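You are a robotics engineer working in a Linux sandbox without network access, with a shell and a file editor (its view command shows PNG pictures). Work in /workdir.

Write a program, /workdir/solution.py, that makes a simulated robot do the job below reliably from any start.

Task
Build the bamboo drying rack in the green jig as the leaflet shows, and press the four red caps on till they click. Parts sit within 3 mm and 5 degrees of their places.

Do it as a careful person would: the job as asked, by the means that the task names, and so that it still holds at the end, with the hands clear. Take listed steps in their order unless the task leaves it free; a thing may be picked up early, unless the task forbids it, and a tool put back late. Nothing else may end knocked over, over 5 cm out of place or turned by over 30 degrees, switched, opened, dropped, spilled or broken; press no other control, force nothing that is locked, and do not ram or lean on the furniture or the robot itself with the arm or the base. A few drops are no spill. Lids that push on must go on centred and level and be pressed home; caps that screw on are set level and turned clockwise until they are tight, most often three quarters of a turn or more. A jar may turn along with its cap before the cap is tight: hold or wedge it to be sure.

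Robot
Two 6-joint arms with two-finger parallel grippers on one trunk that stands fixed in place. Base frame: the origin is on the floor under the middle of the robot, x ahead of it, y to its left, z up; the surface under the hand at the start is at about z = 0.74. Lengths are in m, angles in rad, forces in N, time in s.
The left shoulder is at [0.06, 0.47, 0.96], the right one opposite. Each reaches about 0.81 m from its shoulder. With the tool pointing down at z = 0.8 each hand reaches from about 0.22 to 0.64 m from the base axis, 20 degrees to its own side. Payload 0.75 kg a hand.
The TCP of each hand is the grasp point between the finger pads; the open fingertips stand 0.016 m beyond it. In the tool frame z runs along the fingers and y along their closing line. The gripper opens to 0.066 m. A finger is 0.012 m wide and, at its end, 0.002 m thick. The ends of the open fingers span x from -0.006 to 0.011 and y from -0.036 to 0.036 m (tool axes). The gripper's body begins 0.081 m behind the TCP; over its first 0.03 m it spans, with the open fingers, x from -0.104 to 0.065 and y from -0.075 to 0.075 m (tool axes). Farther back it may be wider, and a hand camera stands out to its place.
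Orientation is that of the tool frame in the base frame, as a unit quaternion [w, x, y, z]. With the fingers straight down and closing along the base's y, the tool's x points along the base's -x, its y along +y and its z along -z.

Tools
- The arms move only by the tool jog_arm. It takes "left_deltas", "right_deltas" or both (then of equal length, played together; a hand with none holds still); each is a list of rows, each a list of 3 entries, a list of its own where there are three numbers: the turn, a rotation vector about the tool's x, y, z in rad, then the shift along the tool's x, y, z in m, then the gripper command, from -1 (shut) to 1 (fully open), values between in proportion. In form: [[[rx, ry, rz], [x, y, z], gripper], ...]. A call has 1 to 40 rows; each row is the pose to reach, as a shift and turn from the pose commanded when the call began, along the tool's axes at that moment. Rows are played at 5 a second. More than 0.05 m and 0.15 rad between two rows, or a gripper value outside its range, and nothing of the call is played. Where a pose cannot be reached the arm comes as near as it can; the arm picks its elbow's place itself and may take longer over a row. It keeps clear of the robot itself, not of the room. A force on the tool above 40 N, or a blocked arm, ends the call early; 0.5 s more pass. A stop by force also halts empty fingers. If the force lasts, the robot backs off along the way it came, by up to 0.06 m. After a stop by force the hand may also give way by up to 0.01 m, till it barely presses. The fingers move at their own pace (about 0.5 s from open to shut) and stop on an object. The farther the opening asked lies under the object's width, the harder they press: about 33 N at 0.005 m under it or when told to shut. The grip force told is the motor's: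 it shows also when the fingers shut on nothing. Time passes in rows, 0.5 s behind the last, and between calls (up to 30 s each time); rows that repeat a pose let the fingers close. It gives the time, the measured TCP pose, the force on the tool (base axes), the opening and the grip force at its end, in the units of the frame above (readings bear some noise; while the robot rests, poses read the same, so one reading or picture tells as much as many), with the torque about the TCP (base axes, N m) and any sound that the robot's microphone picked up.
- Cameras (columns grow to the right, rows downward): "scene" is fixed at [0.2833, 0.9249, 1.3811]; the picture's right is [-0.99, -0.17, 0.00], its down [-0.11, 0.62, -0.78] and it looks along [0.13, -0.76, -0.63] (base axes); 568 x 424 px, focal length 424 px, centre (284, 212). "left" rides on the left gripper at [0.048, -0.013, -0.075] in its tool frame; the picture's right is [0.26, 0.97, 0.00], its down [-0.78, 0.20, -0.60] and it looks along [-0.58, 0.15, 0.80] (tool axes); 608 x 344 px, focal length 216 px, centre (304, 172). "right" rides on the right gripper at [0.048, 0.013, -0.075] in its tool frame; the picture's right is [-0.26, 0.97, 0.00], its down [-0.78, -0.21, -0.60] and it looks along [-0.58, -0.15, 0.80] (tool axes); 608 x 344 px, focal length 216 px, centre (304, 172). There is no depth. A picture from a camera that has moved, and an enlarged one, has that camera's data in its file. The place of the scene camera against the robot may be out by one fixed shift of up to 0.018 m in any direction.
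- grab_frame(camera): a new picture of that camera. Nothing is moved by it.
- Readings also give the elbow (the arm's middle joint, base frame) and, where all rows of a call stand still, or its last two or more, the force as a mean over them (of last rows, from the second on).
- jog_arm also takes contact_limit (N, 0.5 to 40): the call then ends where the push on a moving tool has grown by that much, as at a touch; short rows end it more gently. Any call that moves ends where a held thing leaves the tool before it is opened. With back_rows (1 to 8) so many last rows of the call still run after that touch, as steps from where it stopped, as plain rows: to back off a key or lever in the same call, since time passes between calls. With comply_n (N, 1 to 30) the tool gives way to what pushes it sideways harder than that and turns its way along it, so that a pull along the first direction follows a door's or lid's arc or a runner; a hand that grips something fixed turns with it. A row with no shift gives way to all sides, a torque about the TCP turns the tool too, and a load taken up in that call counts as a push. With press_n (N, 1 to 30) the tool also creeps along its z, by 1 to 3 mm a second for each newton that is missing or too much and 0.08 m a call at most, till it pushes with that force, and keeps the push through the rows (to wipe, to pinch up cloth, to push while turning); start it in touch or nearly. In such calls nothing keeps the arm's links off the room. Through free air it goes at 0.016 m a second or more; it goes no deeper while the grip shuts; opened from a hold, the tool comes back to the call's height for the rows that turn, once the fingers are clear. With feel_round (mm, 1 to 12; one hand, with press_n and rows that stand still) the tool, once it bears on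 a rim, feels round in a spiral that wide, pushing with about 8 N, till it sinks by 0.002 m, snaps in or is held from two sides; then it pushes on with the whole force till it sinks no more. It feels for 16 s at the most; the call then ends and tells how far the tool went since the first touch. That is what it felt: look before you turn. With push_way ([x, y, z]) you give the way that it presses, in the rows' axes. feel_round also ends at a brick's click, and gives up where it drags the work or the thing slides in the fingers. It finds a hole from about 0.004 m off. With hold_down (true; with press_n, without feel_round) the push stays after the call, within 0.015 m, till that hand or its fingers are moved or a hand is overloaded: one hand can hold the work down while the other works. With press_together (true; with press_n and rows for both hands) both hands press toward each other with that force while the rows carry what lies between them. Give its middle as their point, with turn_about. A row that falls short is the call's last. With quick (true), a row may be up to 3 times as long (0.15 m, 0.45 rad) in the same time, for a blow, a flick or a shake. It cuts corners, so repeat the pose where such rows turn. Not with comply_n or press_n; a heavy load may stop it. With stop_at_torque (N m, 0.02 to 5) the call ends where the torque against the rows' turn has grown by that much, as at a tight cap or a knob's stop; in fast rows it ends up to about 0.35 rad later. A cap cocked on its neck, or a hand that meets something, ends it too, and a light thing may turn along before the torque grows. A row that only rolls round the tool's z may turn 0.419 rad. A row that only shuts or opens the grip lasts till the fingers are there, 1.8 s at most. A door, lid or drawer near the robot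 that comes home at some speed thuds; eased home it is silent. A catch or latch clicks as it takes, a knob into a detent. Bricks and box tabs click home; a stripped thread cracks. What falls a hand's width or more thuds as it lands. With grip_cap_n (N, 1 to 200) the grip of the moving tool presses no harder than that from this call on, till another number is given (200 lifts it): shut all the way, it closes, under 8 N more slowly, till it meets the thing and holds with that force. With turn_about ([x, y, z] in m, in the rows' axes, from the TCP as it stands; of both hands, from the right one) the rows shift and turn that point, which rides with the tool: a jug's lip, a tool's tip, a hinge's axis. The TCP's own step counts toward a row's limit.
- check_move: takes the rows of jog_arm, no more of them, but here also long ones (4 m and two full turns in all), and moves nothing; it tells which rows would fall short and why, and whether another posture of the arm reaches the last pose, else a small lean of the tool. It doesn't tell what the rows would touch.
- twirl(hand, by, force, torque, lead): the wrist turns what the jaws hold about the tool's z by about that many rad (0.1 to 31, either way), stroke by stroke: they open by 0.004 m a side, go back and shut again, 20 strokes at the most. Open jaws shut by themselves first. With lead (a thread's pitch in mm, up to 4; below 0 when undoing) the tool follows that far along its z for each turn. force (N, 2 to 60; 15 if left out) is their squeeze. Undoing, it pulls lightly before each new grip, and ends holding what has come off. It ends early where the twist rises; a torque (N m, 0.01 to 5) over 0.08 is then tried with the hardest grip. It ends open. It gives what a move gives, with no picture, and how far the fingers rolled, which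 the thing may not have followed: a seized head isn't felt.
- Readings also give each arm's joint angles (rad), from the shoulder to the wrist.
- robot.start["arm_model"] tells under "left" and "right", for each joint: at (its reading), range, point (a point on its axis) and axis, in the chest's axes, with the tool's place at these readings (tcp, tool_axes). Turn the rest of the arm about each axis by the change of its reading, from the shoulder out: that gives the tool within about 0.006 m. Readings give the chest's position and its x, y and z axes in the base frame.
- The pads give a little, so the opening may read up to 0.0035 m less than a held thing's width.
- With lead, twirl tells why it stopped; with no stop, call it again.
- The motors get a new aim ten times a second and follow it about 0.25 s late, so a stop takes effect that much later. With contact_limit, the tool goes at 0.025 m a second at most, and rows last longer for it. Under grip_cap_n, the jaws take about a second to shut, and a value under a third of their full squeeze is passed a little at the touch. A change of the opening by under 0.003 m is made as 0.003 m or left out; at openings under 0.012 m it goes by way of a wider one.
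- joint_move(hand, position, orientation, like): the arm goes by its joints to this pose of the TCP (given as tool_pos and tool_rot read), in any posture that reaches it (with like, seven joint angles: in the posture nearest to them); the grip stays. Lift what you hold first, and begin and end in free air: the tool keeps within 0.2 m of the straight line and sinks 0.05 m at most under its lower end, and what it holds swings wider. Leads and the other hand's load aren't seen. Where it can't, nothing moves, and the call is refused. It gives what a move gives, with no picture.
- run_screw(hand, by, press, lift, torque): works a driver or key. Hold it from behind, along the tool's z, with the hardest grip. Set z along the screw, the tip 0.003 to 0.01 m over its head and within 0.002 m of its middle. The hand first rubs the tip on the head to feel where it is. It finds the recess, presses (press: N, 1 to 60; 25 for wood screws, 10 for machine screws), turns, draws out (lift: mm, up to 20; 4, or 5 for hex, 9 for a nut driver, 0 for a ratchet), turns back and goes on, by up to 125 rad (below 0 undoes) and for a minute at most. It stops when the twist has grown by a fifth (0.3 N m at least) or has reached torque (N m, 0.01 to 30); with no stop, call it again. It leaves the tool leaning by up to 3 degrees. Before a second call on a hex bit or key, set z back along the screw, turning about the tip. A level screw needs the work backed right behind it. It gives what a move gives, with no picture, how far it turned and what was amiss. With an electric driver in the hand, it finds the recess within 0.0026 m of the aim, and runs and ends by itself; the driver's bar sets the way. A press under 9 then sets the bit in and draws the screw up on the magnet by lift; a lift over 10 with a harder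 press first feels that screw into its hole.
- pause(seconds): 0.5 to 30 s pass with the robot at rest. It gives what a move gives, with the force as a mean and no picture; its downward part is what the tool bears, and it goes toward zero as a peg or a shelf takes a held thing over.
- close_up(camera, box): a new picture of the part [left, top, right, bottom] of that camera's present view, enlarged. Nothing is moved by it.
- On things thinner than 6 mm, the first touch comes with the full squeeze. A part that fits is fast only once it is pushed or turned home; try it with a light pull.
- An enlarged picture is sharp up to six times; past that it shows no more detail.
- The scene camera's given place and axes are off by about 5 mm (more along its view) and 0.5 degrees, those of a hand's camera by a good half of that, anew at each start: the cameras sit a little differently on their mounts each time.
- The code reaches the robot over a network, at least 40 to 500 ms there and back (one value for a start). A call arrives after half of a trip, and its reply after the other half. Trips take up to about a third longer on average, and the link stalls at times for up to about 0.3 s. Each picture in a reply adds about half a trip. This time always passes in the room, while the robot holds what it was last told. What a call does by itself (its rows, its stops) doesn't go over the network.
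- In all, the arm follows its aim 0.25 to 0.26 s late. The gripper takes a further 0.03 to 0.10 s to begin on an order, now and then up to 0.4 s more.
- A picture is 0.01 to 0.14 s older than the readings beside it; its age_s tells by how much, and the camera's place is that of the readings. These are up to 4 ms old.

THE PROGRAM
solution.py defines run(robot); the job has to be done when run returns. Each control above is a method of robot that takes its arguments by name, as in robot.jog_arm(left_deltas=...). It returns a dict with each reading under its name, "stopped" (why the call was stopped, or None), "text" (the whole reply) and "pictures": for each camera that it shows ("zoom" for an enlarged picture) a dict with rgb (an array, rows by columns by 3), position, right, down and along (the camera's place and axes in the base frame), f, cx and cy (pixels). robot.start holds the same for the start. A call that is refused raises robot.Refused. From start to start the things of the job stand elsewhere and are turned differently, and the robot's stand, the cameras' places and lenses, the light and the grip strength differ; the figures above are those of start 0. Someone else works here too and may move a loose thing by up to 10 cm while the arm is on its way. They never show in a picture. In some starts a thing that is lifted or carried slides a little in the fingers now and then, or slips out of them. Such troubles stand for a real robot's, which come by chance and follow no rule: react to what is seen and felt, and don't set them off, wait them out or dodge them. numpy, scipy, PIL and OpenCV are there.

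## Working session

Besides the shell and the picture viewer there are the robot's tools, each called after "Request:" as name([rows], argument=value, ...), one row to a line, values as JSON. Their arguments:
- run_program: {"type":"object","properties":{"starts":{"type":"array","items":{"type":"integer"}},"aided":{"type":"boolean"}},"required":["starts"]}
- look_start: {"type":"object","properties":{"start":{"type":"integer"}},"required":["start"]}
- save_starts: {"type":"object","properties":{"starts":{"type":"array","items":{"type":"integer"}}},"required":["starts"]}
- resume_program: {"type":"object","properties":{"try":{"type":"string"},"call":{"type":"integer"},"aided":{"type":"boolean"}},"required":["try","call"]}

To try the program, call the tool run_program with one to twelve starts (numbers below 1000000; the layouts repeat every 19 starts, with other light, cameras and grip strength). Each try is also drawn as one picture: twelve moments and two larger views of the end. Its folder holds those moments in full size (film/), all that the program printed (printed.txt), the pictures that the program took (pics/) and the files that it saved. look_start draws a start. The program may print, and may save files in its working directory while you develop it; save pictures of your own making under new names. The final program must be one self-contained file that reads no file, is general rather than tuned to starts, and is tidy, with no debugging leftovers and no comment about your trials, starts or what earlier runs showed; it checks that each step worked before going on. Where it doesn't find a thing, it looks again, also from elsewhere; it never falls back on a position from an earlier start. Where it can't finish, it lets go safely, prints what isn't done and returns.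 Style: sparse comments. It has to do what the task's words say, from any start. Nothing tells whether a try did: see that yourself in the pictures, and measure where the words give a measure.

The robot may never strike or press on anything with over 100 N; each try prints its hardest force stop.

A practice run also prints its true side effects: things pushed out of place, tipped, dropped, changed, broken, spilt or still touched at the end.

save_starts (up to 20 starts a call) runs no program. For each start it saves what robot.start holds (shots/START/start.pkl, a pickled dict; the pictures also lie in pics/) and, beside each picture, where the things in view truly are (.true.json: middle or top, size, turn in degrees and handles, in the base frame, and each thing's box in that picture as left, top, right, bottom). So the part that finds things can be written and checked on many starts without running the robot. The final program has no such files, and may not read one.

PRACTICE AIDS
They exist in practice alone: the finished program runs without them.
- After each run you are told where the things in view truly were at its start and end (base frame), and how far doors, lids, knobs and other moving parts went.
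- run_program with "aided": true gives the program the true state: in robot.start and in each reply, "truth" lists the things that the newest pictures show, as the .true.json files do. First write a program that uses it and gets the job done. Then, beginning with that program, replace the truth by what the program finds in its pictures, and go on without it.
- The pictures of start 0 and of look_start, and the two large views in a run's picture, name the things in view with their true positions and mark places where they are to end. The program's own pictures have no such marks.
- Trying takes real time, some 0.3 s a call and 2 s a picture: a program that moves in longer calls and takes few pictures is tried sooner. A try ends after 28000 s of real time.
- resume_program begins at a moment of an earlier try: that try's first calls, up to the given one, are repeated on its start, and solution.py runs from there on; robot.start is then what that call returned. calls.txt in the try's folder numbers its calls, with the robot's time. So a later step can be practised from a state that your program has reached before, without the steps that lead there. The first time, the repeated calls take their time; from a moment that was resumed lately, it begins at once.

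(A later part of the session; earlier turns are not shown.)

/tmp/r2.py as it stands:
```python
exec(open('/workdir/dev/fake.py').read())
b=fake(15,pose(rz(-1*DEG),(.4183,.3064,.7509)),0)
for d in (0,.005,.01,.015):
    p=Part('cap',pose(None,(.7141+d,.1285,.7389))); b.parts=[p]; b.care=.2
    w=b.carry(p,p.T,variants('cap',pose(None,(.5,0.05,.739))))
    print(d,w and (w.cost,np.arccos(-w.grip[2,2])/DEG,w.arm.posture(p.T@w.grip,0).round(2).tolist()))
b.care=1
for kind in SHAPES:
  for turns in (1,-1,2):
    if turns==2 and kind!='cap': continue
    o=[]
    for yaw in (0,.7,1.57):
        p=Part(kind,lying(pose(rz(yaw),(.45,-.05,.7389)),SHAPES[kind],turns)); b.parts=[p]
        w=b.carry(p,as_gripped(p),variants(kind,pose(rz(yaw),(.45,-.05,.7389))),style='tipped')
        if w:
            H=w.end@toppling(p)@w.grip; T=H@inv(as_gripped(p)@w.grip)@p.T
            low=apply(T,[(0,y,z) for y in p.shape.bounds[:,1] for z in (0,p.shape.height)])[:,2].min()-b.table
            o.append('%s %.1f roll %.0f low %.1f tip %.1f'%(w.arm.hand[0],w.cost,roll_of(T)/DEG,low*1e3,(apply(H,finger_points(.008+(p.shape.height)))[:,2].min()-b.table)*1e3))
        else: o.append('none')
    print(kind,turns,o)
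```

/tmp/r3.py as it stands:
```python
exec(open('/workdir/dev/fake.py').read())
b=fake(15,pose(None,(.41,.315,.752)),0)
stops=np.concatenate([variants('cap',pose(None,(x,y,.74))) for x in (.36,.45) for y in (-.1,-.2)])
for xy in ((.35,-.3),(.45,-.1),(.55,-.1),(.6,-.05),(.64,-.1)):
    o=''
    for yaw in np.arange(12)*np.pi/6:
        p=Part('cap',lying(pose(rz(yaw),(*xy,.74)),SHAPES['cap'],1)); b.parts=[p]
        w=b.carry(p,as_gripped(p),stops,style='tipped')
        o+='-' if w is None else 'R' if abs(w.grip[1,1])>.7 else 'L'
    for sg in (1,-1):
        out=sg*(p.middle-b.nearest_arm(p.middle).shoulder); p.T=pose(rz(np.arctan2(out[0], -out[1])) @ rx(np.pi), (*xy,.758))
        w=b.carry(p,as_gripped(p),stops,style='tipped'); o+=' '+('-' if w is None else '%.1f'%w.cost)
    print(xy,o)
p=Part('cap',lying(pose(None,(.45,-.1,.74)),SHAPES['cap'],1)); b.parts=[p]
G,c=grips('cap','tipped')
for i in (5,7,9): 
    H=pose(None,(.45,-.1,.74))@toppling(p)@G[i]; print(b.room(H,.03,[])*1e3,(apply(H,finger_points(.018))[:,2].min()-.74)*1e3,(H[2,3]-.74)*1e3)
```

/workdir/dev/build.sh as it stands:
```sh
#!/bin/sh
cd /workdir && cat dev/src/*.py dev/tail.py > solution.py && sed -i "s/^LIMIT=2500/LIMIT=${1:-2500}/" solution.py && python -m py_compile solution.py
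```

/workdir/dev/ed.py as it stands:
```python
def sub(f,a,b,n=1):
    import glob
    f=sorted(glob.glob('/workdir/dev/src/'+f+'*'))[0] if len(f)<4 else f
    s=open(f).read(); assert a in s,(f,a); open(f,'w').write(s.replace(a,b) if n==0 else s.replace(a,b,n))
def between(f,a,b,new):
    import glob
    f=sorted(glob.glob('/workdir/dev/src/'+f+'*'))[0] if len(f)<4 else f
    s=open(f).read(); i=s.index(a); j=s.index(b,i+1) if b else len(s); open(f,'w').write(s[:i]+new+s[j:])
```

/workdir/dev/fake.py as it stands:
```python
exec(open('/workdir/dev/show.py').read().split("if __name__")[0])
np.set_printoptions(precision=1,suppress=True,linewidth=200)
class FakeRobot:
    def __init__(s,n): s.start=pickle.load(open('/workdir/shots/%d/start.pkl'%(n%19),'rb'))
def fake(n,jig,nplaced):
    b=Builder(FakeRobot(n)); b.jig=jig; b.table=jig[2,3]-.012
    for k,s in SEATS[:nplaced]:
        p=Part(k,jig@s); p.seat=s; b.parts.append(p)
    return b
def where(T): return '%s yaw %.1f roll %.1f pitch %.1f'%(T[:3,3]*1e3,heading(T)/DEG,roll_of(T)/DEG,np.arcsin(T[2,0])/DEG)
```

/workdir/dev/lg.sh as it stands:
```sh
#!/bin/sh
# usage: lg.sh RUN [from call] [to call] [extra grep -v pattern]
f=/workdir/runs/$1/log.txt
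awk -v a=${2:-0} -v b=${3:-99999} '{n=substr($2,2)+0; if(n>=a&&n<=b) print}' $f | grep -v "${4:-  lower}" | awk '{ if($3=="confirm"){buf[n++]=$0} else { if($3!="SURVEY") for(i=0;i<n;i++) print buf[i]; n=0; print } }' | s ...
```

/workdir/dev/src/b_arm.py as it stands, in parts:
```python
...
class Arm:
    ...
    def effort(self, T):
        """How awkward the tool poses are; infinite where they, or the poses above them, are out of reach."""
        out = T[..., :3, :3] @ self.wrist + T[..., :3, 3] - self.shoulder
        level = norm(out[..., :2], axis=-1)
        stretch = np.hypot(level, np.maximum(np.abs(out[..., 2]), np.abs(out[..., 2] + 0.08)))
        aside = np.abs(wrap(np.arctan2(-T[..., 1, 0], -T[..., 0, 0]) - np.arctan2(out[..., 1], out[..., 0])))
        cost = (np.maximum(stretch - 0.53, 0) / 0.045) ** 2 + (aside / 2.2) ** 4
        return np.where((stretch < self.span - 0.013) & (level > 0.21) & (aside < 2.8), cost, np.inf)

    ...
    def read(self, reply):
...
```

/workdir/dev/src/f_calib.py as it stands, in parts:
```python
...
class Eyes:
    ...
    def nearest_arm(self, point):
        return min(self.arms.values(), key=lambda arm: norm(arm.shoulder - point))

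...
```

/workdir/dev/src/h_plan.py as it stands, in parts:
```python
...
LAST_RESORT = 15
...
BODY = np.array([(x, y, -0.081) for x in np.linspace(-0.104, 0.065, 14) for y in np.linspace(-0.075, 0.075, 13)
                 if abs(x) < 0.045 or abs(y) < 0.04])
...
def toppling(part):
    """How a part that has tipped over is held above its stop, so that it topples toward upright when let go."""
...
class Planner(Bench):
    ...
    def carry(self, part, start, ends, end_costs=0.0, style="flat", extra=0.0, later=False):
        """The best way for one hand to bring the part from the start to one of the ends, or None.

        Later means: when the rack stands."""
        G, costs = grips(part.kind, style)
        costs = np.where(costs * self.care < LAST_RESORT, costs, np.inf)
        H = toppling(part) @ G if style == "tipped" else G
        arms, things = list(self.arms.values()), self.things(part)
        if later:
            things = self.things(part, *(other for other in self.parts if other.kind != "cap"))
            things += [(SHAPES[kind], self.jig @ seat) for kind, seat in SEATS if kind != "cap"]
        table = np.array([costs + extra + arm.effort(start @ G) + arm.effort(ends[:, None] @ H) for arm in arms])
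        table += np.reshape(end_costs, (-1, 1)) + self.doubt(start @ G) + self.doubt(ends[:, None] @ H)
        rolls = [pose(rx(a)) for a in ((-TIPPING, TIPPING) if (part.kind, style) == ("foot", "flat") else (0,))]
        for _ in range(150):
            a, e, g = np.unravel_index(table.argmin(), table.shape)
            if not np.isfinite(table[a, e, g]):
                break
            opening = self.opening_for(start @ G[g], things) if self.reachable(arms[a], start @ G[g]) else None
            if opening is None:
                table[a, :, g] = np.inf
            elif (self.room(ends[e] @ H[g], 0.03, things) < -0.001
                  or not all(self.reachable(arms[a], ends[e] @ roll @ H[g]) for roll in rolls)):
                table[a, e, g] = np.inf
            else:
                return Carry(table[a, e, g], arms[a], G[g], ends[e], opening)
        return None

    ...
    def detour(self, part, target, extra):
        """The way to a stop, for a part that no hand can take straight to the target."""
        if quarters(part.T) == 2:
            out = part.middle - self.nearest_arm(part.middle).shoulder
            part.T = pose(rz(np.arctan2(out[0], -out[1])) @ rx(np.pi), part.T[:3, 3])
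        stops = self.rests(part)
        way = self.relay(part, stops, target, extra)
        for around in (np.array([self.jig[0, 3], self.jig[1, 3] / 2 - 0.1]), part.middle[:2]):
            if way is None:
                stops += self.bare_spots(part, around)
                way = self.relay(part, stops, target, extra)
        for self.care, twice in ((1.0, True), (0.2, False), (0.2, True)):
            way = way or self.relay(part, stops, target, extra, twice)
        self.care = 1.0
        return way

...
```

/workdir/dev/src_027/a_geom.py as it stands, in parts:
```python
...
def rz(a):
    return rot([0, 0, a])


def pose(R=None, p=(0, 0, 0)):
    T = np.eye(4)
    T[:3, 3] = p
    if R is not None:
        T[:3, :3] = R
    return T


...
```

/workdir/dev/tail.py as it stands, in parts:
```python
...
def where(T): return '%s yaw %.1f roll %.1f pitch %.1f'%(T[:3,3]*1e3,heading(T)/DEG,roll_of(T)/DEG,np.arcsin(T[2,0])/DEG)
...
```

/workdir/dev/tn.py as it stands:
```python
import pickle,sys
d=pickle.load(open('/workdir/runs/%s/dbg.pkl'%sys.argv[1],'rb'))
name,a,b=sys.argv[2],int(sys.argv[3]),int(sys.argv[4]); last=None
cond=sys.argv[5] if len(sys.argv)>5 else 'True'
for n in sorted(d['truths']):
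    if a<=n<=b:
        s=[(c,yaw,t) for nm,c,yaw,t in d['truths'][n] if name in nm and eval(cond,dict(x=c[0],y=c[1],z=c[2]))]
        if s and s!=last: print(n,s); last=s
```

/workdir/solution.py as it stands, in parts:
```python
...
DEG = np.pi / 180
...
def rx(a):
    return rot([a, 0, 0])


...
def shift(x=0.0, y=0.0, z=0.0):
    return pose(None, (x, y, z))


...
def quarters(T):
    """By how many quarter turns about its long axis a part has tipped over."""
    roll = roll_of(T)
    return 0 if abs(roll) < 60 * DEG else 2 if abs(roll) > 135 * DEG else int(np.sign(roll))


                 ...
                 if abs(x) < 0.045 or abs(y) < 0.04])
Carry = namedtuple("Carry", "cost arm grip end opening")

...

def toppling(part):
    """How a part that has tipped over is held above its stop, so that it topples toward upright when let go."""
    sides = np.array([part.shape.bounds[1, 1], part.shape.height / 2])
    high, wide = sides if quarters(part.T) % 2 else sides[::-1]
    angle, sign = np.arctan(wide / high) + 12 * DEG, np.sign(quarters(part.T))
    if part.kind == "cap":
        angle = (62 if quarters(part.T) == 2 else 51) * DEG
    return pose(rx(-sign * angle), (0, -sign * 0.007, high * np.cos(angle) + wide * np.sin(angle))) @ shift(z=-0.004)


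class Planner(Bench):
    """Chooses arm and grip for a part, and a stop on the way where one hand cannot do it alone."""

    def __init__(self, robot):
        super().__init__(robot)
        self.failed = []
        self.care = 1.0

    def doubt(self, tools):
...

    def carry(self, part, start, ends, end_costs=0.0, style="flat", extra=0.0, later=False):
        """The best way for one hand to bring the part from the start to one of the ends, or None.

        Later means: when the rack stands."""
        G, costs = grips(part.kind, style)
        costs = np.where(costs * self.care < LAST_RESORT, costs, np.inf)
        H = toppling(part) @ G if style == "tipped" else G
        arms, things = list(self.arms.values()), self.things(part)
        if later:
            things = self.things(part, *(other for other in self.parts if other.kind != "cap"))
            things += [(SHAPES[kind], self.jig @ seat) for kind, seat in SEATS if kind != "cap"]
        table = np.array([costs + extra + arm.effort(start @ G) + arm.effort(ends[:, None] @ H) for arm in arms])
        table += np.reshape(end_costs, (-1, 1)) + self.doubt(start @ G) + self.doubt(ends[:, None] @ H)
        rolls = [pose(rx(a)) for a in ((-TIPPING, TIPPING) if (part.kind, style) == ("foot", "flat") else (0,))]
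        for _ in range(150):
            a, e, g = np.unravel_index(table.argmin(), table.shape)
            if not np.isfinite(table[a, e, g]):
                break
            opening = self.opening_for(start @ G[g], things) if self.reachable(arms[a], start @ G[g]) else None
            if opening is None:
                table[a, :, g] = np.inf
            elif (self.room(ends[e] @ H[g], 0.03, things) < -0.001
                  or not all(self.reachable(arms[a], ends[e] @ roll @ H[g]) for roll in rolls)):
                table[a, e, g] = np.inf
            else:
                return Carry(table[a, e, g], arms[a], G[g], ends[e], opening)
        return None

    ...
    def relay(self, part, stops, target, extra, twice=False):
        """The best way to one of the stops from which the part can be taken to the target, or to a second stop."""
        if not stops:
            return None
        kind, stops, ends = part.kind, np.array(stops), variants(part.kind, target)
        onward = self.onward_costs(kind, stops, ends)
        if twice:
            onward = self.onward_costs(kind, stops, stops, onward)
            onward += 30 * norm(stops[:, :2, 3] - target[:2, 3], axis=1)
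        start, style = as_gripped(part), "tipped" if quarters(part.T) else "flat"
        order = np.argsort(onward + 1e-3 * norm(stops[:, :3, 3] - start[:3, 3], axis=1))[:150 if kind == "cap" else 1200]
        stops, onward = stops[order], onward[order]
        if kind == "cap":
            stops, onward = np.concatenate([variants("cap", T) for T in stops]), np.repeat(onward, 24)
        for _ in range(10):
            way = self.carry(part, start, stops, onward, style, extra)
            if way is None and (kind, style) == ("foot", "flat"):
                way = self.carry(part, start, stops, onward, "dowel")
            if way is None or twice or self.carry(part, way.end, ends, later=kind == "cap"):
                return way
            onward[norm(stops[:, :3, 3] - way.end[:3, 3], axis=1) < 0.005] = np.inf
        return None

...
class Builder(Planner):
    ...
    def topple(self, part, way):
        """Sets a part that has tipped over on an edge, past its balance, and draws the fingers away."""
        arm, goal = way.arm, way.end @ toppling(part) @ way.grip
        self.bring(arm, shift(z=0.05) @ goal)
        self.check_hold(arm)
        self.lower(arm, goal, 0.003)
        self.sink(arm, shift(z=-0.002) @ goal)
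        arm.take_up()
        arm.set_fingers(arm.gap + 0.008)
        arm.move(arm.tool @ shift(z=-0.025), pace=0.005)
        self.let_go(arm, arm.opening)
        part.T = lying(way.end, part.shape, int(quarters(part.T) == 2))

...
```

```bash
cd /workdir && cat > /tmp/e3.py <<'EOF'
exec(open('dev/ed.py').read())
sub('b_','''        cost = (np.maximum(stretch - 0.53, 0) / 0.045) ** 2 + (aside / 2.2) ** 4
        return np.where((stretch < self.span - 0.013) & (level > 0.21) & (aside < 2.8), cost, np.inf)''',
'''        forearm = np.arctan2(out[..., 2], level) - np.arccos(np.minimum(norm(out, axis=-1) / self.span, 1))
        bent = (T[..., :2, 2] * out[..., :2]).sum(-1) / level * np.sin(forearm) - T[..., 2, 2] * np.cos(forearm)
        cost = (np.maximum(stretch - 0.53, 0) / 0.045) ** 2 + (aside / 2.2) ** 4 + np.maximum(0.3 - bent, 0) / 0.1
        return np.where((stretch < self.span - 0.013) & (level > 0.21) & (aside < 2.8) & (bent > 0.05), cost, np.inf)''')
sub('h_','''        costs = np.where(costs * self.care < LAST_RESORT, costs, np.inf)
        H = toppling(part) @ G if style == "tipped" else G
''','''        H = toppling(part) @ G if style == "tipped" else G
        above = (H[:, 2, :3] @ BODY.T).min(1) + H[:, 2, 3] > 0.015
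        costs = np.where(above & (costs * self.care < LAST_RESORT), costs, np.inf)
''')
sub('h_','out = part.middle - self.nearest_arm(part.middle).shoulder\n            part.T = pose(rz(np.arctan2(out[0], -out[1]))','out = part.middle - self.nearest_arm(part.middle).shoulder\n            part.T = pose(rz(np.arctan2(-out[0], out[1]))')
EOF
python /tmp/e3.py && dev/build.sh && python /tmp/r3.py | head -5;  python /tmp/r2.py; python dev/t_plan.py 0 6 10 14 15
```

```text
(0.35, -0.3) LLLLLLLLLLLL 0.0 -
(0.45, -0.1) LLLLLLLLLLLL 1.4 0.0
(0.55, -0.1) L-------LLLL - 0.0
(0.6, -0.05) ---------LLL - 0.2
(0.64, -0.1) ---------LLL - 0.3
0 (np.float64(16.65601146539189), np.float64(50.0), [0.47, 1.21, 0.77, 0.14, 0.29, -0.17])
0.005 (np.float64(17.783681739929186), np.float64(54.99999999999999), [0.46, 1.21, 0.82, 0.31, 0.16, -0.35])
0.01 None
0.015 None
foot 1 ['r 1.6 roll 41 low 0.0 tip 2.0', 'r 1.2 roll 41 low 0.0 tip 2.0', 'r 2.1 roll 41 low 0.0 tip 2.0']
foot -1 ['r 2.5 roll -41 low 0.0 tip 2.0', 'r 0.3 roll -41 low 0.0 tip 2.0', 'r 1.7 roll -41 low 0.0 tip 2.0']
rail 1 ['r 1.3 roll 44 low 0.0 tip 2.7', 'r 0.4 roll 44 low 0.0 tip 2.7', 'r 1.2 roll 44 low 0.0 tip 2.7']
rail -1 ['r 1.6 roll -44 low 0.0 tip 2.7', 'r 0.1 roll -44 low 0.0 tip 2.7', 'r 1.5 roll -44 low 0.0 tip 2.7']
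slat 1 ['r 1.6 roll 60 low 0.0 tip 4.2', 'r 0.4 roll 60 low 0.0 tip 4.2', 'r 0.4 roll 60 low -0.0 tip 4.2']
slat -1 ['r 0.5 roll -60 low 0.0 tip 4.2', 'r 0.2 roll -60 low 0.0 tip 4.2', 'r 1.8 roll -60 low -0.0 tip 4.2']
cover 1 ['r 1.8 roll 60 low 0.0 tip 4.2', 'r 0.2 roll 60 low 0.0 tip 4.2', 'r 0.2 roll 60 low -0.0 tip 4.2']
cover -1 ['r 0.3 roll -60 low 0.0 tip 4.2', 'r 0.1 roll -60 low 0.0 tip 4.2', 'r 1.9 roll -60 low 0.0 tip 4.2']
cap 1 ['r 0.6 roll 39 low 0.0 tip 7.1', 'r 1.1 roll 39 low 0.0 tip 9.2', 'r 1.3 roll 39 low 0.0 tip 5.8']
cap -1 ['r 1.3 roll -39 low 0.0 tip 5.8', 'r 1.5 roll -39 low 0.0 tip 6.2', 'r 0.6 roll -39 low 0.0 tip 7.6']
cap 2 ['r 0.5 roll 118 low 0.0 tip 6.8', 'r 1.1 roll 118 low -0.0 tip 7.6', 'none']
6 sl:l25 sl:r25 ca:l30 ca:r45l ca:r25 ca:r35 [2s]
10 fo:r40l sl:l25 sl:rl25 sl:rl30 sl:rl30 sl:r40 ca:r30l ca:r30 [3s]
14 fo:l25 fo:r35l sl:r30l sl:r30l sl:r30l sl:r35 ca:l30 ca:r25 ca:r40 [4s]
15 fo:l35dl sl:l25 ca:l25 ca:l45 ca:r40 [1s]
```

```bash
cd /workdir && cat > /tmp/e3.py <<'EOF'
exec(open('dev/ed.py').read())
between('h_','def toppling','class Planner','''def toppling(part, turns):
    """How a tipped part is held on its stop so that, let go, it topples by none or one quarter turn toward upright."""
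    sides = np.array([part.shape.bounds[1, 1], part.shape.height / 2])
    high, wide = sides if quarters(part.T) % 2 else sides[::-1]
    angle = np.arctan(wide / high) + 12 * DEG
    if part.kind == "cap":
        angle = (62 if quarters(part.T) == 2 else 51) * DEG
    angle *= turns
    return pose(rx(-angle), (0, -0.007 * turns, high * np.cos(angle) + wide * abs(np.sin(angle)))) @ shift(z=-0.004)


''')
sub('h_','"cost arm grip end opening"','"cost arm grip end opening turns"')
sub('h_','style="flat", extra=0.0, later=False):','style="flat", extra=0.0, later=False, turns=0):')
sub('h_','H = toppling(part) @ G if','H = toppling(part, turns) @ G if')
sub('h_','G[g], ends[e], opening)','G[g], ends[e], opening, turns)')
sub('h_','onward, style, extra)','onward, style, extra, turns=0 if twice else np.sign(quarters(part.T)))')
sub('i_','way.end @ toppling(part) @ way.grip','way.end @ toppling(part, way.turns) @ way.grip')
sub('i_','int(quarters(part.T) == 2)','quarters(part.T) - way.turns')
EOF
python /tmp/e3.py && dev/build.sh && cat dev/exp_tip.py >> solution.py
```

```text
(no output)
```

Request:
run_program(starts=[0,9], aided=true)

```text
start 0: the program ran to its end; ended at 202 s after 138 calls; force stops 0; side effects: none; picture: runs/030_start0/film.png
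truly, at the start (base frame, m): dowelled foot middle [0.515, 0.218, 0.767], turned 1.0 degrees; notched rail middle [0.383, 0.369, 0.748], turned -5.0 degrees; green cover strip middle [0.389, 0.441, 0.744], turned 4.0 degrees; dowelled foot middle [0.513, -0.012, 0.767], turned 2.0 degrees; notched rail middle [0.581, 0.332, 0.748], turned -97.0 degrees; green cover strip middle [0.388, 0.553, 0.756], turned -5.0 degrees; bamboo slat middle [0.373, -0.027, 0.756], turned 3.0 degrees; bamboo slat middle [0.378, -0.089, 0.756], turned -2.0 degrees; bamboo slat middle [0.359, -0.16, 0.756], turned 3.0 degrees; bamboo slat middle [0.367, -0.209, 0.756], turned 1.0 degrees; bamboo slat middle [0.355, -0.275, 0.756], turned -5.0 degrees; dowel cap middle [0.587, 0.136, 0.749], turned 10.0 degrees; dowel cap middle [0.504, -0.227, 0.749], turned -56.0 degrees; dowel cap middle [0.589, -0.096, 0.749], turned -69.0 degrees; dowel cap middle [0.606, -0.239, 0.749], turned -107.0 degrees; red cracker pack middle [0.31, -0.375, 0.75], turned -2.0 degrees
truly, at the end (base frame, m): dowelled foot middle [0.515, 0.218, 0.767], turned 1.0 degrees; notched rail middle [0.383, 0.369, 0.748], turned -5.0 degrees; green cover strip middle [0.389, 0.441, 0.744], turned 4.0 degrees; dowelled foot middle [0.512, -0.013, 0.767], turned 2.0 degrees; notched rail middle [0.581, 0.332, 0.748], turned -97.0 degrees; green cover strip middle [0.388, 0.553, 0.756], turned -5.0 degrees; bamboo slat middle [0.373, -0.027, 0.756], turned 3.0 degrees; bamboo slat middle [0.378, -0.089, 0.756], turned -2.0 degrees; bamboo slat middle [0.359, -0.16, 0.756], turned 3.0 degrees; bamboo slat middle [0.367, -0.209, 0.756], turned 1.0 degrees; bamboo slat middle [0.355, -0.275, 0.756], turned -5.0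 degrees; dowel cap middle [0.587, 0.136, 0.749], turned 10.0 degrees; dowel cap middle [0.326, -0.126, 0.749], turned 16.0 degrees; dowel cap middle [0.589, -0.096, 0.749], turned -69.0 degrees; yellow cracker pack middle [0.31, -0.465, 0.75], turned 2.0 degrees; red cracker pack middle [0.31, -0.375, 0.75], turned -2.0 degrees
195 Stopped: the fingers did not get round a cap. Not done: foot, foot, rail, rail, slat, slat, slat, slat, slat, cover, cover, cap, cap, cap, cap.
cpu 22

start 9: the program ran to its end; ended at 171 s after 93 calls; force stops 0; side effects: none; picture: runs/030_start9/film.png
truly, at the start (base frame, m): dowelled foot middle [0.618, 0.14, 0.767], turned 21.0 degrees; notched rail middle [0.494, 0.33, 0.748], turned -1.0 degrees; green cover strip middle [0.435, 0.437, 0.756], turned 0.0 degrees; dowelled foot middle [0.618, -0.098, 0.767], turned 18.0 degrees; notched rail middle [0.453, 0.39, 0.748], turned 3.0 degrees; green cover strip middle [0.436, 0.485, 0.756], turned 4.0 degrees; bamboo slat middle [0.385, -0.09, 0.756], turned -1.0 degrees; bamboo slat middle [0.408, -0.146, 0.756], turned 1.0 degrees; bamboo slat middle [0.408, -0.201, 0.756], turned 1.0 degrees; bamboo slat middle [0.403, -0.254, 0.756], turned 4.0 degrees; bamboo slat middle [0.463, -0.307, 0.756], turned 4.0 degrees; dowel cap middle [0.666, -0.322, 0.749], turned -45.0 degrees; dowel cap middle [0.543, 0.113, 0.749], turned 81.0 degrees; dowel cap middle [0.544, -0.225, 0.749], turned 40.0 degrees; dowel cap middle [0.626, -0.261, 0.749], turned 19.0 degrees; red cracker pack middle [0.36, -0.425, 0.75], turned -2.0 degrees
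truly, at the end (base frame, m): dowelled foot middle [0.618, 0.14, 0.767], turned 21.0 degrees; notched rail middle [0.494, 0.33, 0.748], turned -1.0 degrees; green cover strip middle [0.435, 0.437, 0.756], turned 0.0 degrees; dowelled foot middle [0.618, -0.098, 0.767], turned 18.0 degrees; notched rail middle [0.453, 0.39, 0.748], turned 3.0 degrees; green cover strip middle [0.436, 0.485, 0.756], turned 4.0 degrees; bamboo slat middle [0.385, -0.09, 0.756], turned -1.0 degrees; bamboo slat middle [0.408, -0.146, 0.756], turned 1.0 degrees; bamboo slat middle [0.408, -0.201, 0.756], turned 1.0 degrees; bamboo slat middle [0.403, -0.254, 0.756], turned 4.0 degrees; bamboo slat middle [0.463, -0.307, 0.756], turned 4.0 degrees; dowel cap middle [0.666, -0.322, 0.749], turned -45.0 degrees; dowel cap middle [0.543, 0.113, 0.749], turned 81.0 degrees; dowel cap middle [0.626, -0.261, 0.749], turned 19.0 degrees; yellow cracker pack middle [0.36, -0.515, 0.75], turned 2.0 degrees; red cracker pack middle [0.36, -0.425, 0.75], turned -2.0 degrees
166 Stopped: a cap is out of reach. Not done: foot, foot, rail, rail, slat, slat, slat, slat, slat, cover, cover, cap, cap, cap, cap.
cpu 24
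```

```bash
cd /workdir && dev/lg.sh 030_start0 75 200 | cut -c1-200; python dev/tn.py 030_start0 cap 75 140 'y<-0.1 and x<0.55' | awk 'NR%3==0' | head -12;  dev/lg.sh 030_start9 75 200 | cut -c1-200
```

```text
#78 confirm cap fit 80 [502.3 -231.6 738.3] yaw 3.3 roll -0.0 pitch 0.0 share 0.96 shown 1.00 colour 0.94
#78 hollow 230 230
#78 hollow 95 96
#78 STATE cap [502.3 -231.6 738.3] yaw 3.3 roll -0.0 pitch 0.0 ([0.504, -0.227, 0.749], -56.0, 0)
#82 WAY relay cap [502.3 -231.6 756.3] yaw -61.7 roll 180.0 pitch 0.0 right cost 2.4 lean 25 at [-0. -5.1 17. ] open 0.044 -> [323.8 -129.4 739.1] yaw 15.0 roll 0.0 pitch
#84 pregrasp fit 81 [-0. 1.6 -0. ] mm [-0. 0. 0.] deg share 0.98 shown 0.00 colour 0.95
#96 picked cap gap 17.7
#123 confirm cap fit 82 [588.9 -102.9 738.8] yaw 7.3 roll -0.0 pitch 0.0 share 0.98 shown 1.00 colour 0.95
#123 hollow 200 199
#123 hollow 116 115
#123 STATE cap [588.9 -102.9 738.8] yaw 7.3 roll -0.0 pitch 0.0 ([0.589, -0.096, 0.749], -69.0, 0)
#127 WAY relay cap [588.9 -102.9 756.8] yaw -55.3 roll 180.0 pitch 0.0 right cost 2.7 lean 35 at [-0. -6.9 16.5] open 0.044 -> [373.8 -129.4 739.1] yaw 15.0 roll 0.0 pitc
#129 pregrasp fit 83 [-0.5 1.3 0.1] mm [0.1 -0. 0. ] deg share 0.89 shown 0.00 colour 0.96
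#136 PRINT Stopped: the fingers did not get round a cap. Not done: foot, foot, rail, rail, slat, slat, slat, slat, slat, cover, cover, cap, cap, cap, cap.
97 [([0.502, -0.225, 0.749], -54.0, 1)]
100 [([0.326, -0.131, 0.801], 19.0, 62)]
103 [([0.324, -0.133, 0.782], 19.0, 63)]
106 [([0.323, -0.133, 0.765], 19.0, 63)]
109 [([0.324, -0.132, 0.757], 19.0, 62)]
112 [([0.324, -0.133, 0.752], 19.0, 63)]
#77 confirm foot fit 49 [620.4 141.9 738.9] yaw -68.9 roll 5.5 pitch -0.2 share 0.84 shown 0.93 colour 0.98
#77 confirm foot fit 55 [621.6 -96.5 737.9] yaw -72.0 roll 5.3 pitch -0.1 share 0.86 shown 0.97 colour 0.95
#77 confirm rail fit 60 [494.1 332.1 739.6] yaw -0.6 roll -0.2 pitch 0.1 share 0.90 shown 0.80 colour 0.90
#77 confirm rail fit 63 [454.3 391.8 739.3] yaw 2.7 roll -0.3 pitch -0.0 share 0.83 shown 1.00 colour 0.78
#77 confirm slat fit 68 [405.4 -252.5 749.5] yaw 3.6 roll -0.1 pitch 0.0 share 0.99 shown 1.00 colour 0.97
#77 confirm slat fit 69 [410.5 -199.9 749.9] yaw 1.2 roll 0.2 pitch 0.0 share 0.99 shown 1.00 colour 0.91
#77 confirm slat fit 70 [410.5 -144.4 750.5] yaw 0.6 roll 0.2 pitch 0.0 share 0.99 shown 1.00 colour 0.88
#77 confirm slat fit 71 [387.5 -88.3 750. ] yaw -0.9 roll 0.2 pitch -0.0 share 1.00 shown 1.00 colour 0.83
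#77 confirm slat fit 74 [466.6 -306.4 750.7] yaw 3.8 roll -0.1 pitch 5.4 share 0.97 shown 1.00 colour 0.69
#77 confirm cover fit 75 [435.6 438.6 749.8] yaw 0.0 roll -0.1 pitch -0.0 share 0.98 shown 1.00 colour 0.99
#77 confirm cover fit 76 [436.6 487. 749.7] yaw 3.7 roll -0.1 pitch -0.1 share 0.98 shown 1.00 colour 0.99
#77 confirm cap fit 77 [543.9 114.3 739.6] yaw -1.3 roll 0.0 pitch 0.0 share 0.97 shown 1.00 colour 0.96
#77 hollow 211 208
#77 hollow 213 212
#77 hollow 208 200
#77 confirm cap fit 78 [629.2 -259.8 739.5] yaw -0.1 roll -0.0 pitch 0.0 share 0.96 shown 1.00 colour 0.96
#77 hollow 212 212
#77 hollow 208 207
#77 confirm cap fit 79 [547.1 -223.4 739.4] yaw 3.6 roll -0.0 pitch 0.0 share 0.98 shown 1.00 colour 0.95
#77 hollow 110 107
#77 hollow 209 206
#77 hollow 224 218
#77 confirm cap fit 80 [668.6 -321. 739.6] yaw -1.6 roll 0.0 pitch 0.0 share 0.96 shown 1.00 colour 0.96
#77 hollow 142 138
#77 hollow 203 200
#77 SURVEY {'foot': 2, 'rail': 2, 'slat': 5, 'cover': 2, 'cap': 4}
#82 confirm cap fit 81 [543.5 114.7 740.6] yaw 6.0 roll -0.0 pitch 0.0 share 1.00 shown 1.00 colour 0.98
#82 hollow 226 224
#82 hollow 157 156
#82 STATE cap [543.5 114.7 740.6] yaw 6.0 roll -0.0 pitch 0.0 ([0.543, 0.113, 0.749], 81.0, 0)
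#92 PRINT Stopped: a cap is out of reach. Not done: foot, foot, rail, rail, slat, slat, slat, slat, slat, cover, cover, cap, cap, cap, cap.
```

```bash
cd /workdir; wc -l dev/src/*; ls
```

```text
   105 dev/src/a_geom.py
   235 dev/src/b_arm.py
   164 dev/src/c_shapes.py
    40 dev/src/d_colour.py
   270 dev/src/e_vision.py
   208 dev/src/e_world.py
   177 dev/src/f_calib.py
   133 dev/src/g_bench.py
   237 dev/src/h_plan.py
   534 dev/src/i_build.py
  2103 total
__pycache__
dev
pics
runs
shots
solution.py
start0
```

```bash
cd /workdir; cat dev/build.sh; cat dev/tail.py; cat dev/exp_tip.py; cat dev/lg.sh; cat dev/ev.sh
```

```text
#!/bin/sh
cd /workdir && cat dev/src/*.py dev/tail.py > solution.py && sed -i "s/^LIMIT=2500/LIMIT=${1:-2500}/" solution.py && python -m py_compile solution.py


import pickle, time, traceback, sys
np.set_printoptions(precision=1,suppress=True,linewidth=200)
DBG=dict(t=0,n=0,views=[],fits=[],stop=None)
def log(*a):
    DBG.setdefault('f',open('log.txt','a')).write('%6.1f #%d '%(DBG['t'],DBG['n'])+' '.join(str(x) for x in a)+'\n'); DBG['f'].flush()
def six(T):
    v=untwist(T); return '%s mm %s deg'%(v[:3]*1e3,v[3:]/DEG)
def where(T): return '%s yaw %.1f roll %.1f pitch %.1f'%(T[:3,3]*1e3,heading(T)/DEG,roll_of(T)/DEG,np.arcsin(T[2,0])/DEG)
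KIND={'dowelled foot':'foot','notched rail':'rail','green cover strip':'cover','bamboo slat':'slat','dowel cap':'cap'}
def compare(what,part,T):
    if not DBG.get('truth'): return
    c=apply(T,[0,0,{'foot':.027}.get(part.kind,part.shape.height/2)])
    DBG.setdefault('cmp',[]).append((DBG['n'],what,part.kind,c,heading(T),[(t['centre'],t['yaw']) for t in DBG['truth'] if KIND.get(t['name'])==part.kind]))
def trace(kind,*a):
    if kind=='view':
        a[0].n=DBG['n']; DBG['views'].append(a[0])
    elif kind=='fit':
        f=a[0]; f.id=len(DBG['fits'])
        DBG['fits'].append(dict(T=f.T,share=f.share,pieces=[(s.name,o) for s,o in a[1]],views=[(v.n,v.T,v.f,v.centre) for v in a[2]],matches=[m[1].astype(np.float32) for m in a[3]],errors=a[4]))
    elif kind=='jog':
        r=a[1]; DBG['t']=r['t']
        extra=[l for l in r['text'].splitlines() if not l.startswith(('left_','right_','chest','t:'))]
        if r['stopped'] or any('sound' in l or 'click' in l or 'thud' in l or 'hear' in l for l in extra): log('TEXT',r['stopped'],extra)
    elif kind in('played','short'):
        arm,r,path=a; DBG.setdefault('joints',[]).append((DBG['n'],arm.hand,arm.solve(arm.command,arm.q)[0],arm.q,arm.trail.copy(),arm.load(arm.q),arm.gap,sys._getframe(2).f_code.co_name+'/'+sys._getframe(3).f_code.co_name+'/'+sys._getframe(4).f_code.co_name,arm.tool)); d=untwist(inv(arm.command)@arm.fk(arm.q))
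        if kind=='short' or (norm(d[:3])>0.03 and len(path)>3) or norm(d[3:])>0.08:
            log('OFF',arm.hand,six(inv(arm.command)@arm.fk(arm.q)),'q',arm.q.round(2).tolist(),'rows',len(path),[l for l in r['text'].splitlines() if not l.startswith(('left_','right_','chest','t:'))])
            DBG.setdefault('paths',{})[DBG['n']]=path
    elif kind=='adjust':
        e,r=a
        if len(e.sightings)>19: log('adjust',len(e.sightings),'cost %.0f'%r.cost,where(e.jig),*[(x.cal[:6]/DEG) for x in e.arms.values()])
    elif kind=='confirm': log('confirm',a[0],'fit',a[1].id,where(a[1].T),'share %.2f shown %.2f colour %.2f'%(a[1].share,a[2],a[3]))
    elif kind=='hollow': log('  hollow %.0f %.0f'%a)
    elif kind=='survey': log('SURVEY',{k:len(a[0].loose(k)) for k in SHAPES})
    elif kind=='lower': log('  lower',a[1]*1e3,(a[2]/DEG).round(2).tolist(),'lag %.1f free %.1f'%(a[0].lag*1e3,a[3]),'F',a[0].force)
    elif kind=='wiggle': log('  wiggle',a[2]*1e3,six(inv(a[1])@a[0].tool),'lag %.1f'%(a[0].lag*1e3))
    elif kind=='slide': log('  slide',(a[0].tool[:3,3]-a[1][:3,3])*1e3,rotvec(a[0].tool[:3,:3]@a[1][:3,:3].T)/DEG,'lag %.1f'%(a[0].lag*1e3),'F',a[0].force)
    elif kind=='seated': log('seated',a[1].kind,where(inv(a[2])@a[1].T),'lag %.1f'%(a[0].lag*1e3))
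    elif kind=='peck': log('PECK',a[0],a[1],'left %.1f'%(a[2]*1e3))
    elif kind=='press': log('  press',(a[0].tool[:3,3]-a[1][:3,3])*1e3,'lag %.1f'%(a[0].lag*1e3),'F',a[0].force,'gap %.1f'%(a[0].gap*1e3),a[0].heard)
    elif kind=='pregrasp': log('pregrasp fit',a[1].id,six(inv(a[0].T)@a[1].T),'share %.2f shown %.2f colour %.2f'%(a[1].share,a[2],a[3]))
    elif kind=='picked': log('picked',a[1].kind,'gap %.1f'%(a[0].gap*1e3))
    elif kind=='in_hand': log(a[0],'fit',a[1].id,six(inv(a[2])@a[1].T),'share %.2f n %d'%(a[1].share,a[1].support))
    elif kind=='anchor':
        log('anchor',six(inv(a[1])@a[0]@a[1])); compare('sight',a[2],inv(a[0]@a[1])@a[3])
    elif kind=='verify':
        log('VERIFY',a[1].kind,a[1].placed,where(inv(a[0].jig@a[2])@a[1].T)); compare('verify',a[1],inv(a[0].jig)@a[1].T)
    elif kind=='way':
        w=a[1]
        if w: log('WAY',a[2],a[0].kind,where(a[0].T),w.arm.hand,'cost %.1f'%w.cost,'lean %.0f'%(np.arccos(-w.grip[2,2])/DEG),'at',w.grip[:3,3]*1e3,'open',w.opening,'->',where(w.end))
_print=print
def print(*a):
    log('PRINT',*a); _print('%.0f'%DBG['t'],*a)
class Counting:
    def __init__(s,r): s.r=r; s.start=r.start; s.Refused=r.Refused
    def __getattr__(s,k):
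        def f(**kw):
            DBG['n']+=1
            if DBG['n']>LIMIT: raise SystemExit
            r=getattr(s.r,k)(**kw)
            if r.get('truth'):
                DBG['truth']=r['truth']; DBG.setdefault('truths',{})[DBG['n']]=[(t['name'],t['centre'],t.get('yaw'),t.get('tilt')) for t in r['truth']]
            return r
        return f
LIMIT=2500
_run=run
def run(robot):
    t0=time.process_time()
    try: _run(Counting(robot))
    except SystemExit: _print('call limit')
    except Exception: _print(traceback.format_exc()[-900:])
    _print('cpu %.0f'%(time.process_time()-t0))
    pickle.dump(dict(joints=DBG.get('joints'),cmp=DBG.get('cmp'),truths=DBG.get('truths'),paths=DBG.get('paths'),fits=DBG['fits'],views={v.n:dict(f=v.f,centre=v.centre,T=v.T,gap=getattr(v,'gap',0),hand=v.arm.hand if v.arm else None,tint=v.arm.tint if v.arm else None,lens=v.arm.lens() if v.arm else None) for v in DBG['views']}),open('dbg.pkl','wb'))

def truth_of(kind,T):
    c=[t for t in DBG['truth'] if KIND.get(t['name'])==kind]
    t=min(c,key=lambda t:norm(np.array(t['centre'][:2])-T[:2,3])) if c else None
    return t and (t['centre'],t['yaw'],t.get('tilt'))
def build(self):
    self.find_jig(); self.calibrate(); self.survey()
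    target=lambda k:self.jig@[s for n,s in SEATS if n==k][0]
    def remeasure(p):
        try: self.measure(p,self.views_of(self.nearest_arm(p.middle),p))
        except Trouble as t: log('PRINT',t)
        log('STATE',p.kind,where(p.T),truth_of(p.kind,p.T))
    for i,p in enumerate(sorted(self.loose('cap'),key=lambda p:p.T[0,3])[:2]):
        remeasure(p); p.T=lying(p.T,p.shape,2); self.pass_on(p,target('cap'))
        T=p.T
        if i:
            p.T=lying(T,p.shape,-1); remeasure(p); p.T=lying(p.T,p.shape,-1) if norm(p.T[:2,0]-T[:2,0])<1 else lying(p.T,p.shape,1)
            try: self.pass_on(p,target('cap'))
            except Trouble as t: log('PRINT',t); self.free_hands()
    p=min(self.loose('foot'),key=lambda p:min(norm(p.middle-a.shoulder) for a in self.arms.values())); remeasure(p)
    w=self.direct(p,p.T); self.pick(p,w); a=w.arm
    for kind in ('foot','rail'):
        if kind=='rail':
            p=self.loose('rail')[0]; remeasure(p); w=self.direct(p,p.T); self.pick(p,w); a=w.arm
        goals=[shift(z=.05)@p.T@pose(rx(s*65*DEG))@w.grip for s in (1,-1)]
        goal=[g for g in goals if a.posture(g) is not None][0]
        self.bring(a,shift(z=.04)@goal); a.move(goal); a.set_fingers(.05); a.move(shift(z=.07)@goal)
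    self.survey()
    for p in self.parts: log('FOUND',p.kind,where(p.T),truth_of(p.kind,p.T))
    for rounds in range(4):
        for p in [p for p in self.parts if quarters(p.T)]:
            try:
                remeasure(p); self.pass_on(p,target(p.kind)); remeasure(p)
            except Trouble as t: log('PRINT',t); self.free_hands()
    self.survey()
    for p in self.parts: log('FOUND',p.kind,where(p.T))
Builder.build=build
#!/bin/sh
# usage: lg.sh RUN [from call] [to call] [extra grep -v pattern]
f=/workdir/runs/$1/log.txt
awk -v a=${2:-0} -v b=${3:-99999} '{n=substr($2,2)+0; if(n>=a&&n<=b) print}' $f | grep -v "${4:-  lower}" | awk '{ if($3=="confirm"){buf[n++]=$0} else { if($3!="SURVEY") for(i=0;i<n;i++) print buf[i]; n=0; print } }' | sed 's/^ *[0-9.]* //; s/  */ /g; s/\[ /[/g; s/\["\(left\|right\) joints allow.*//' | cut -c1-170
#!/bin/sh
# unusual events of runs
for r in "$@"; do echo "== $r"; /workdir/dev/lg.sh $r 0 9000 | grep -E "PRINT|VERIFY .* False|LOOSE (10|5)|TEXT stopped|SURVEY|press .*gap 0.0 $" | sed "s/SURVEY {.*'foot': \(.\), 'rail': \(.\), 'slat': \(.\), 'cover': \(.\), 'cap': \(.\)}/SURVEY \1\2\3\4\5/; s/the commanded.*//; s/ roll.*pitch.*//; s/ mm .* deg//" | cut -c1-100 | awk '{printf "%s | ", $0} END{print ""}'
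awk '/ anchor /{a++} /PECK .* stirred/{n++} /PECK .* in left/{printf "%s%d ", substr($4,1,2), n; n=0} END{print ""}' /workdir/runs/$r/log.txt; done
```

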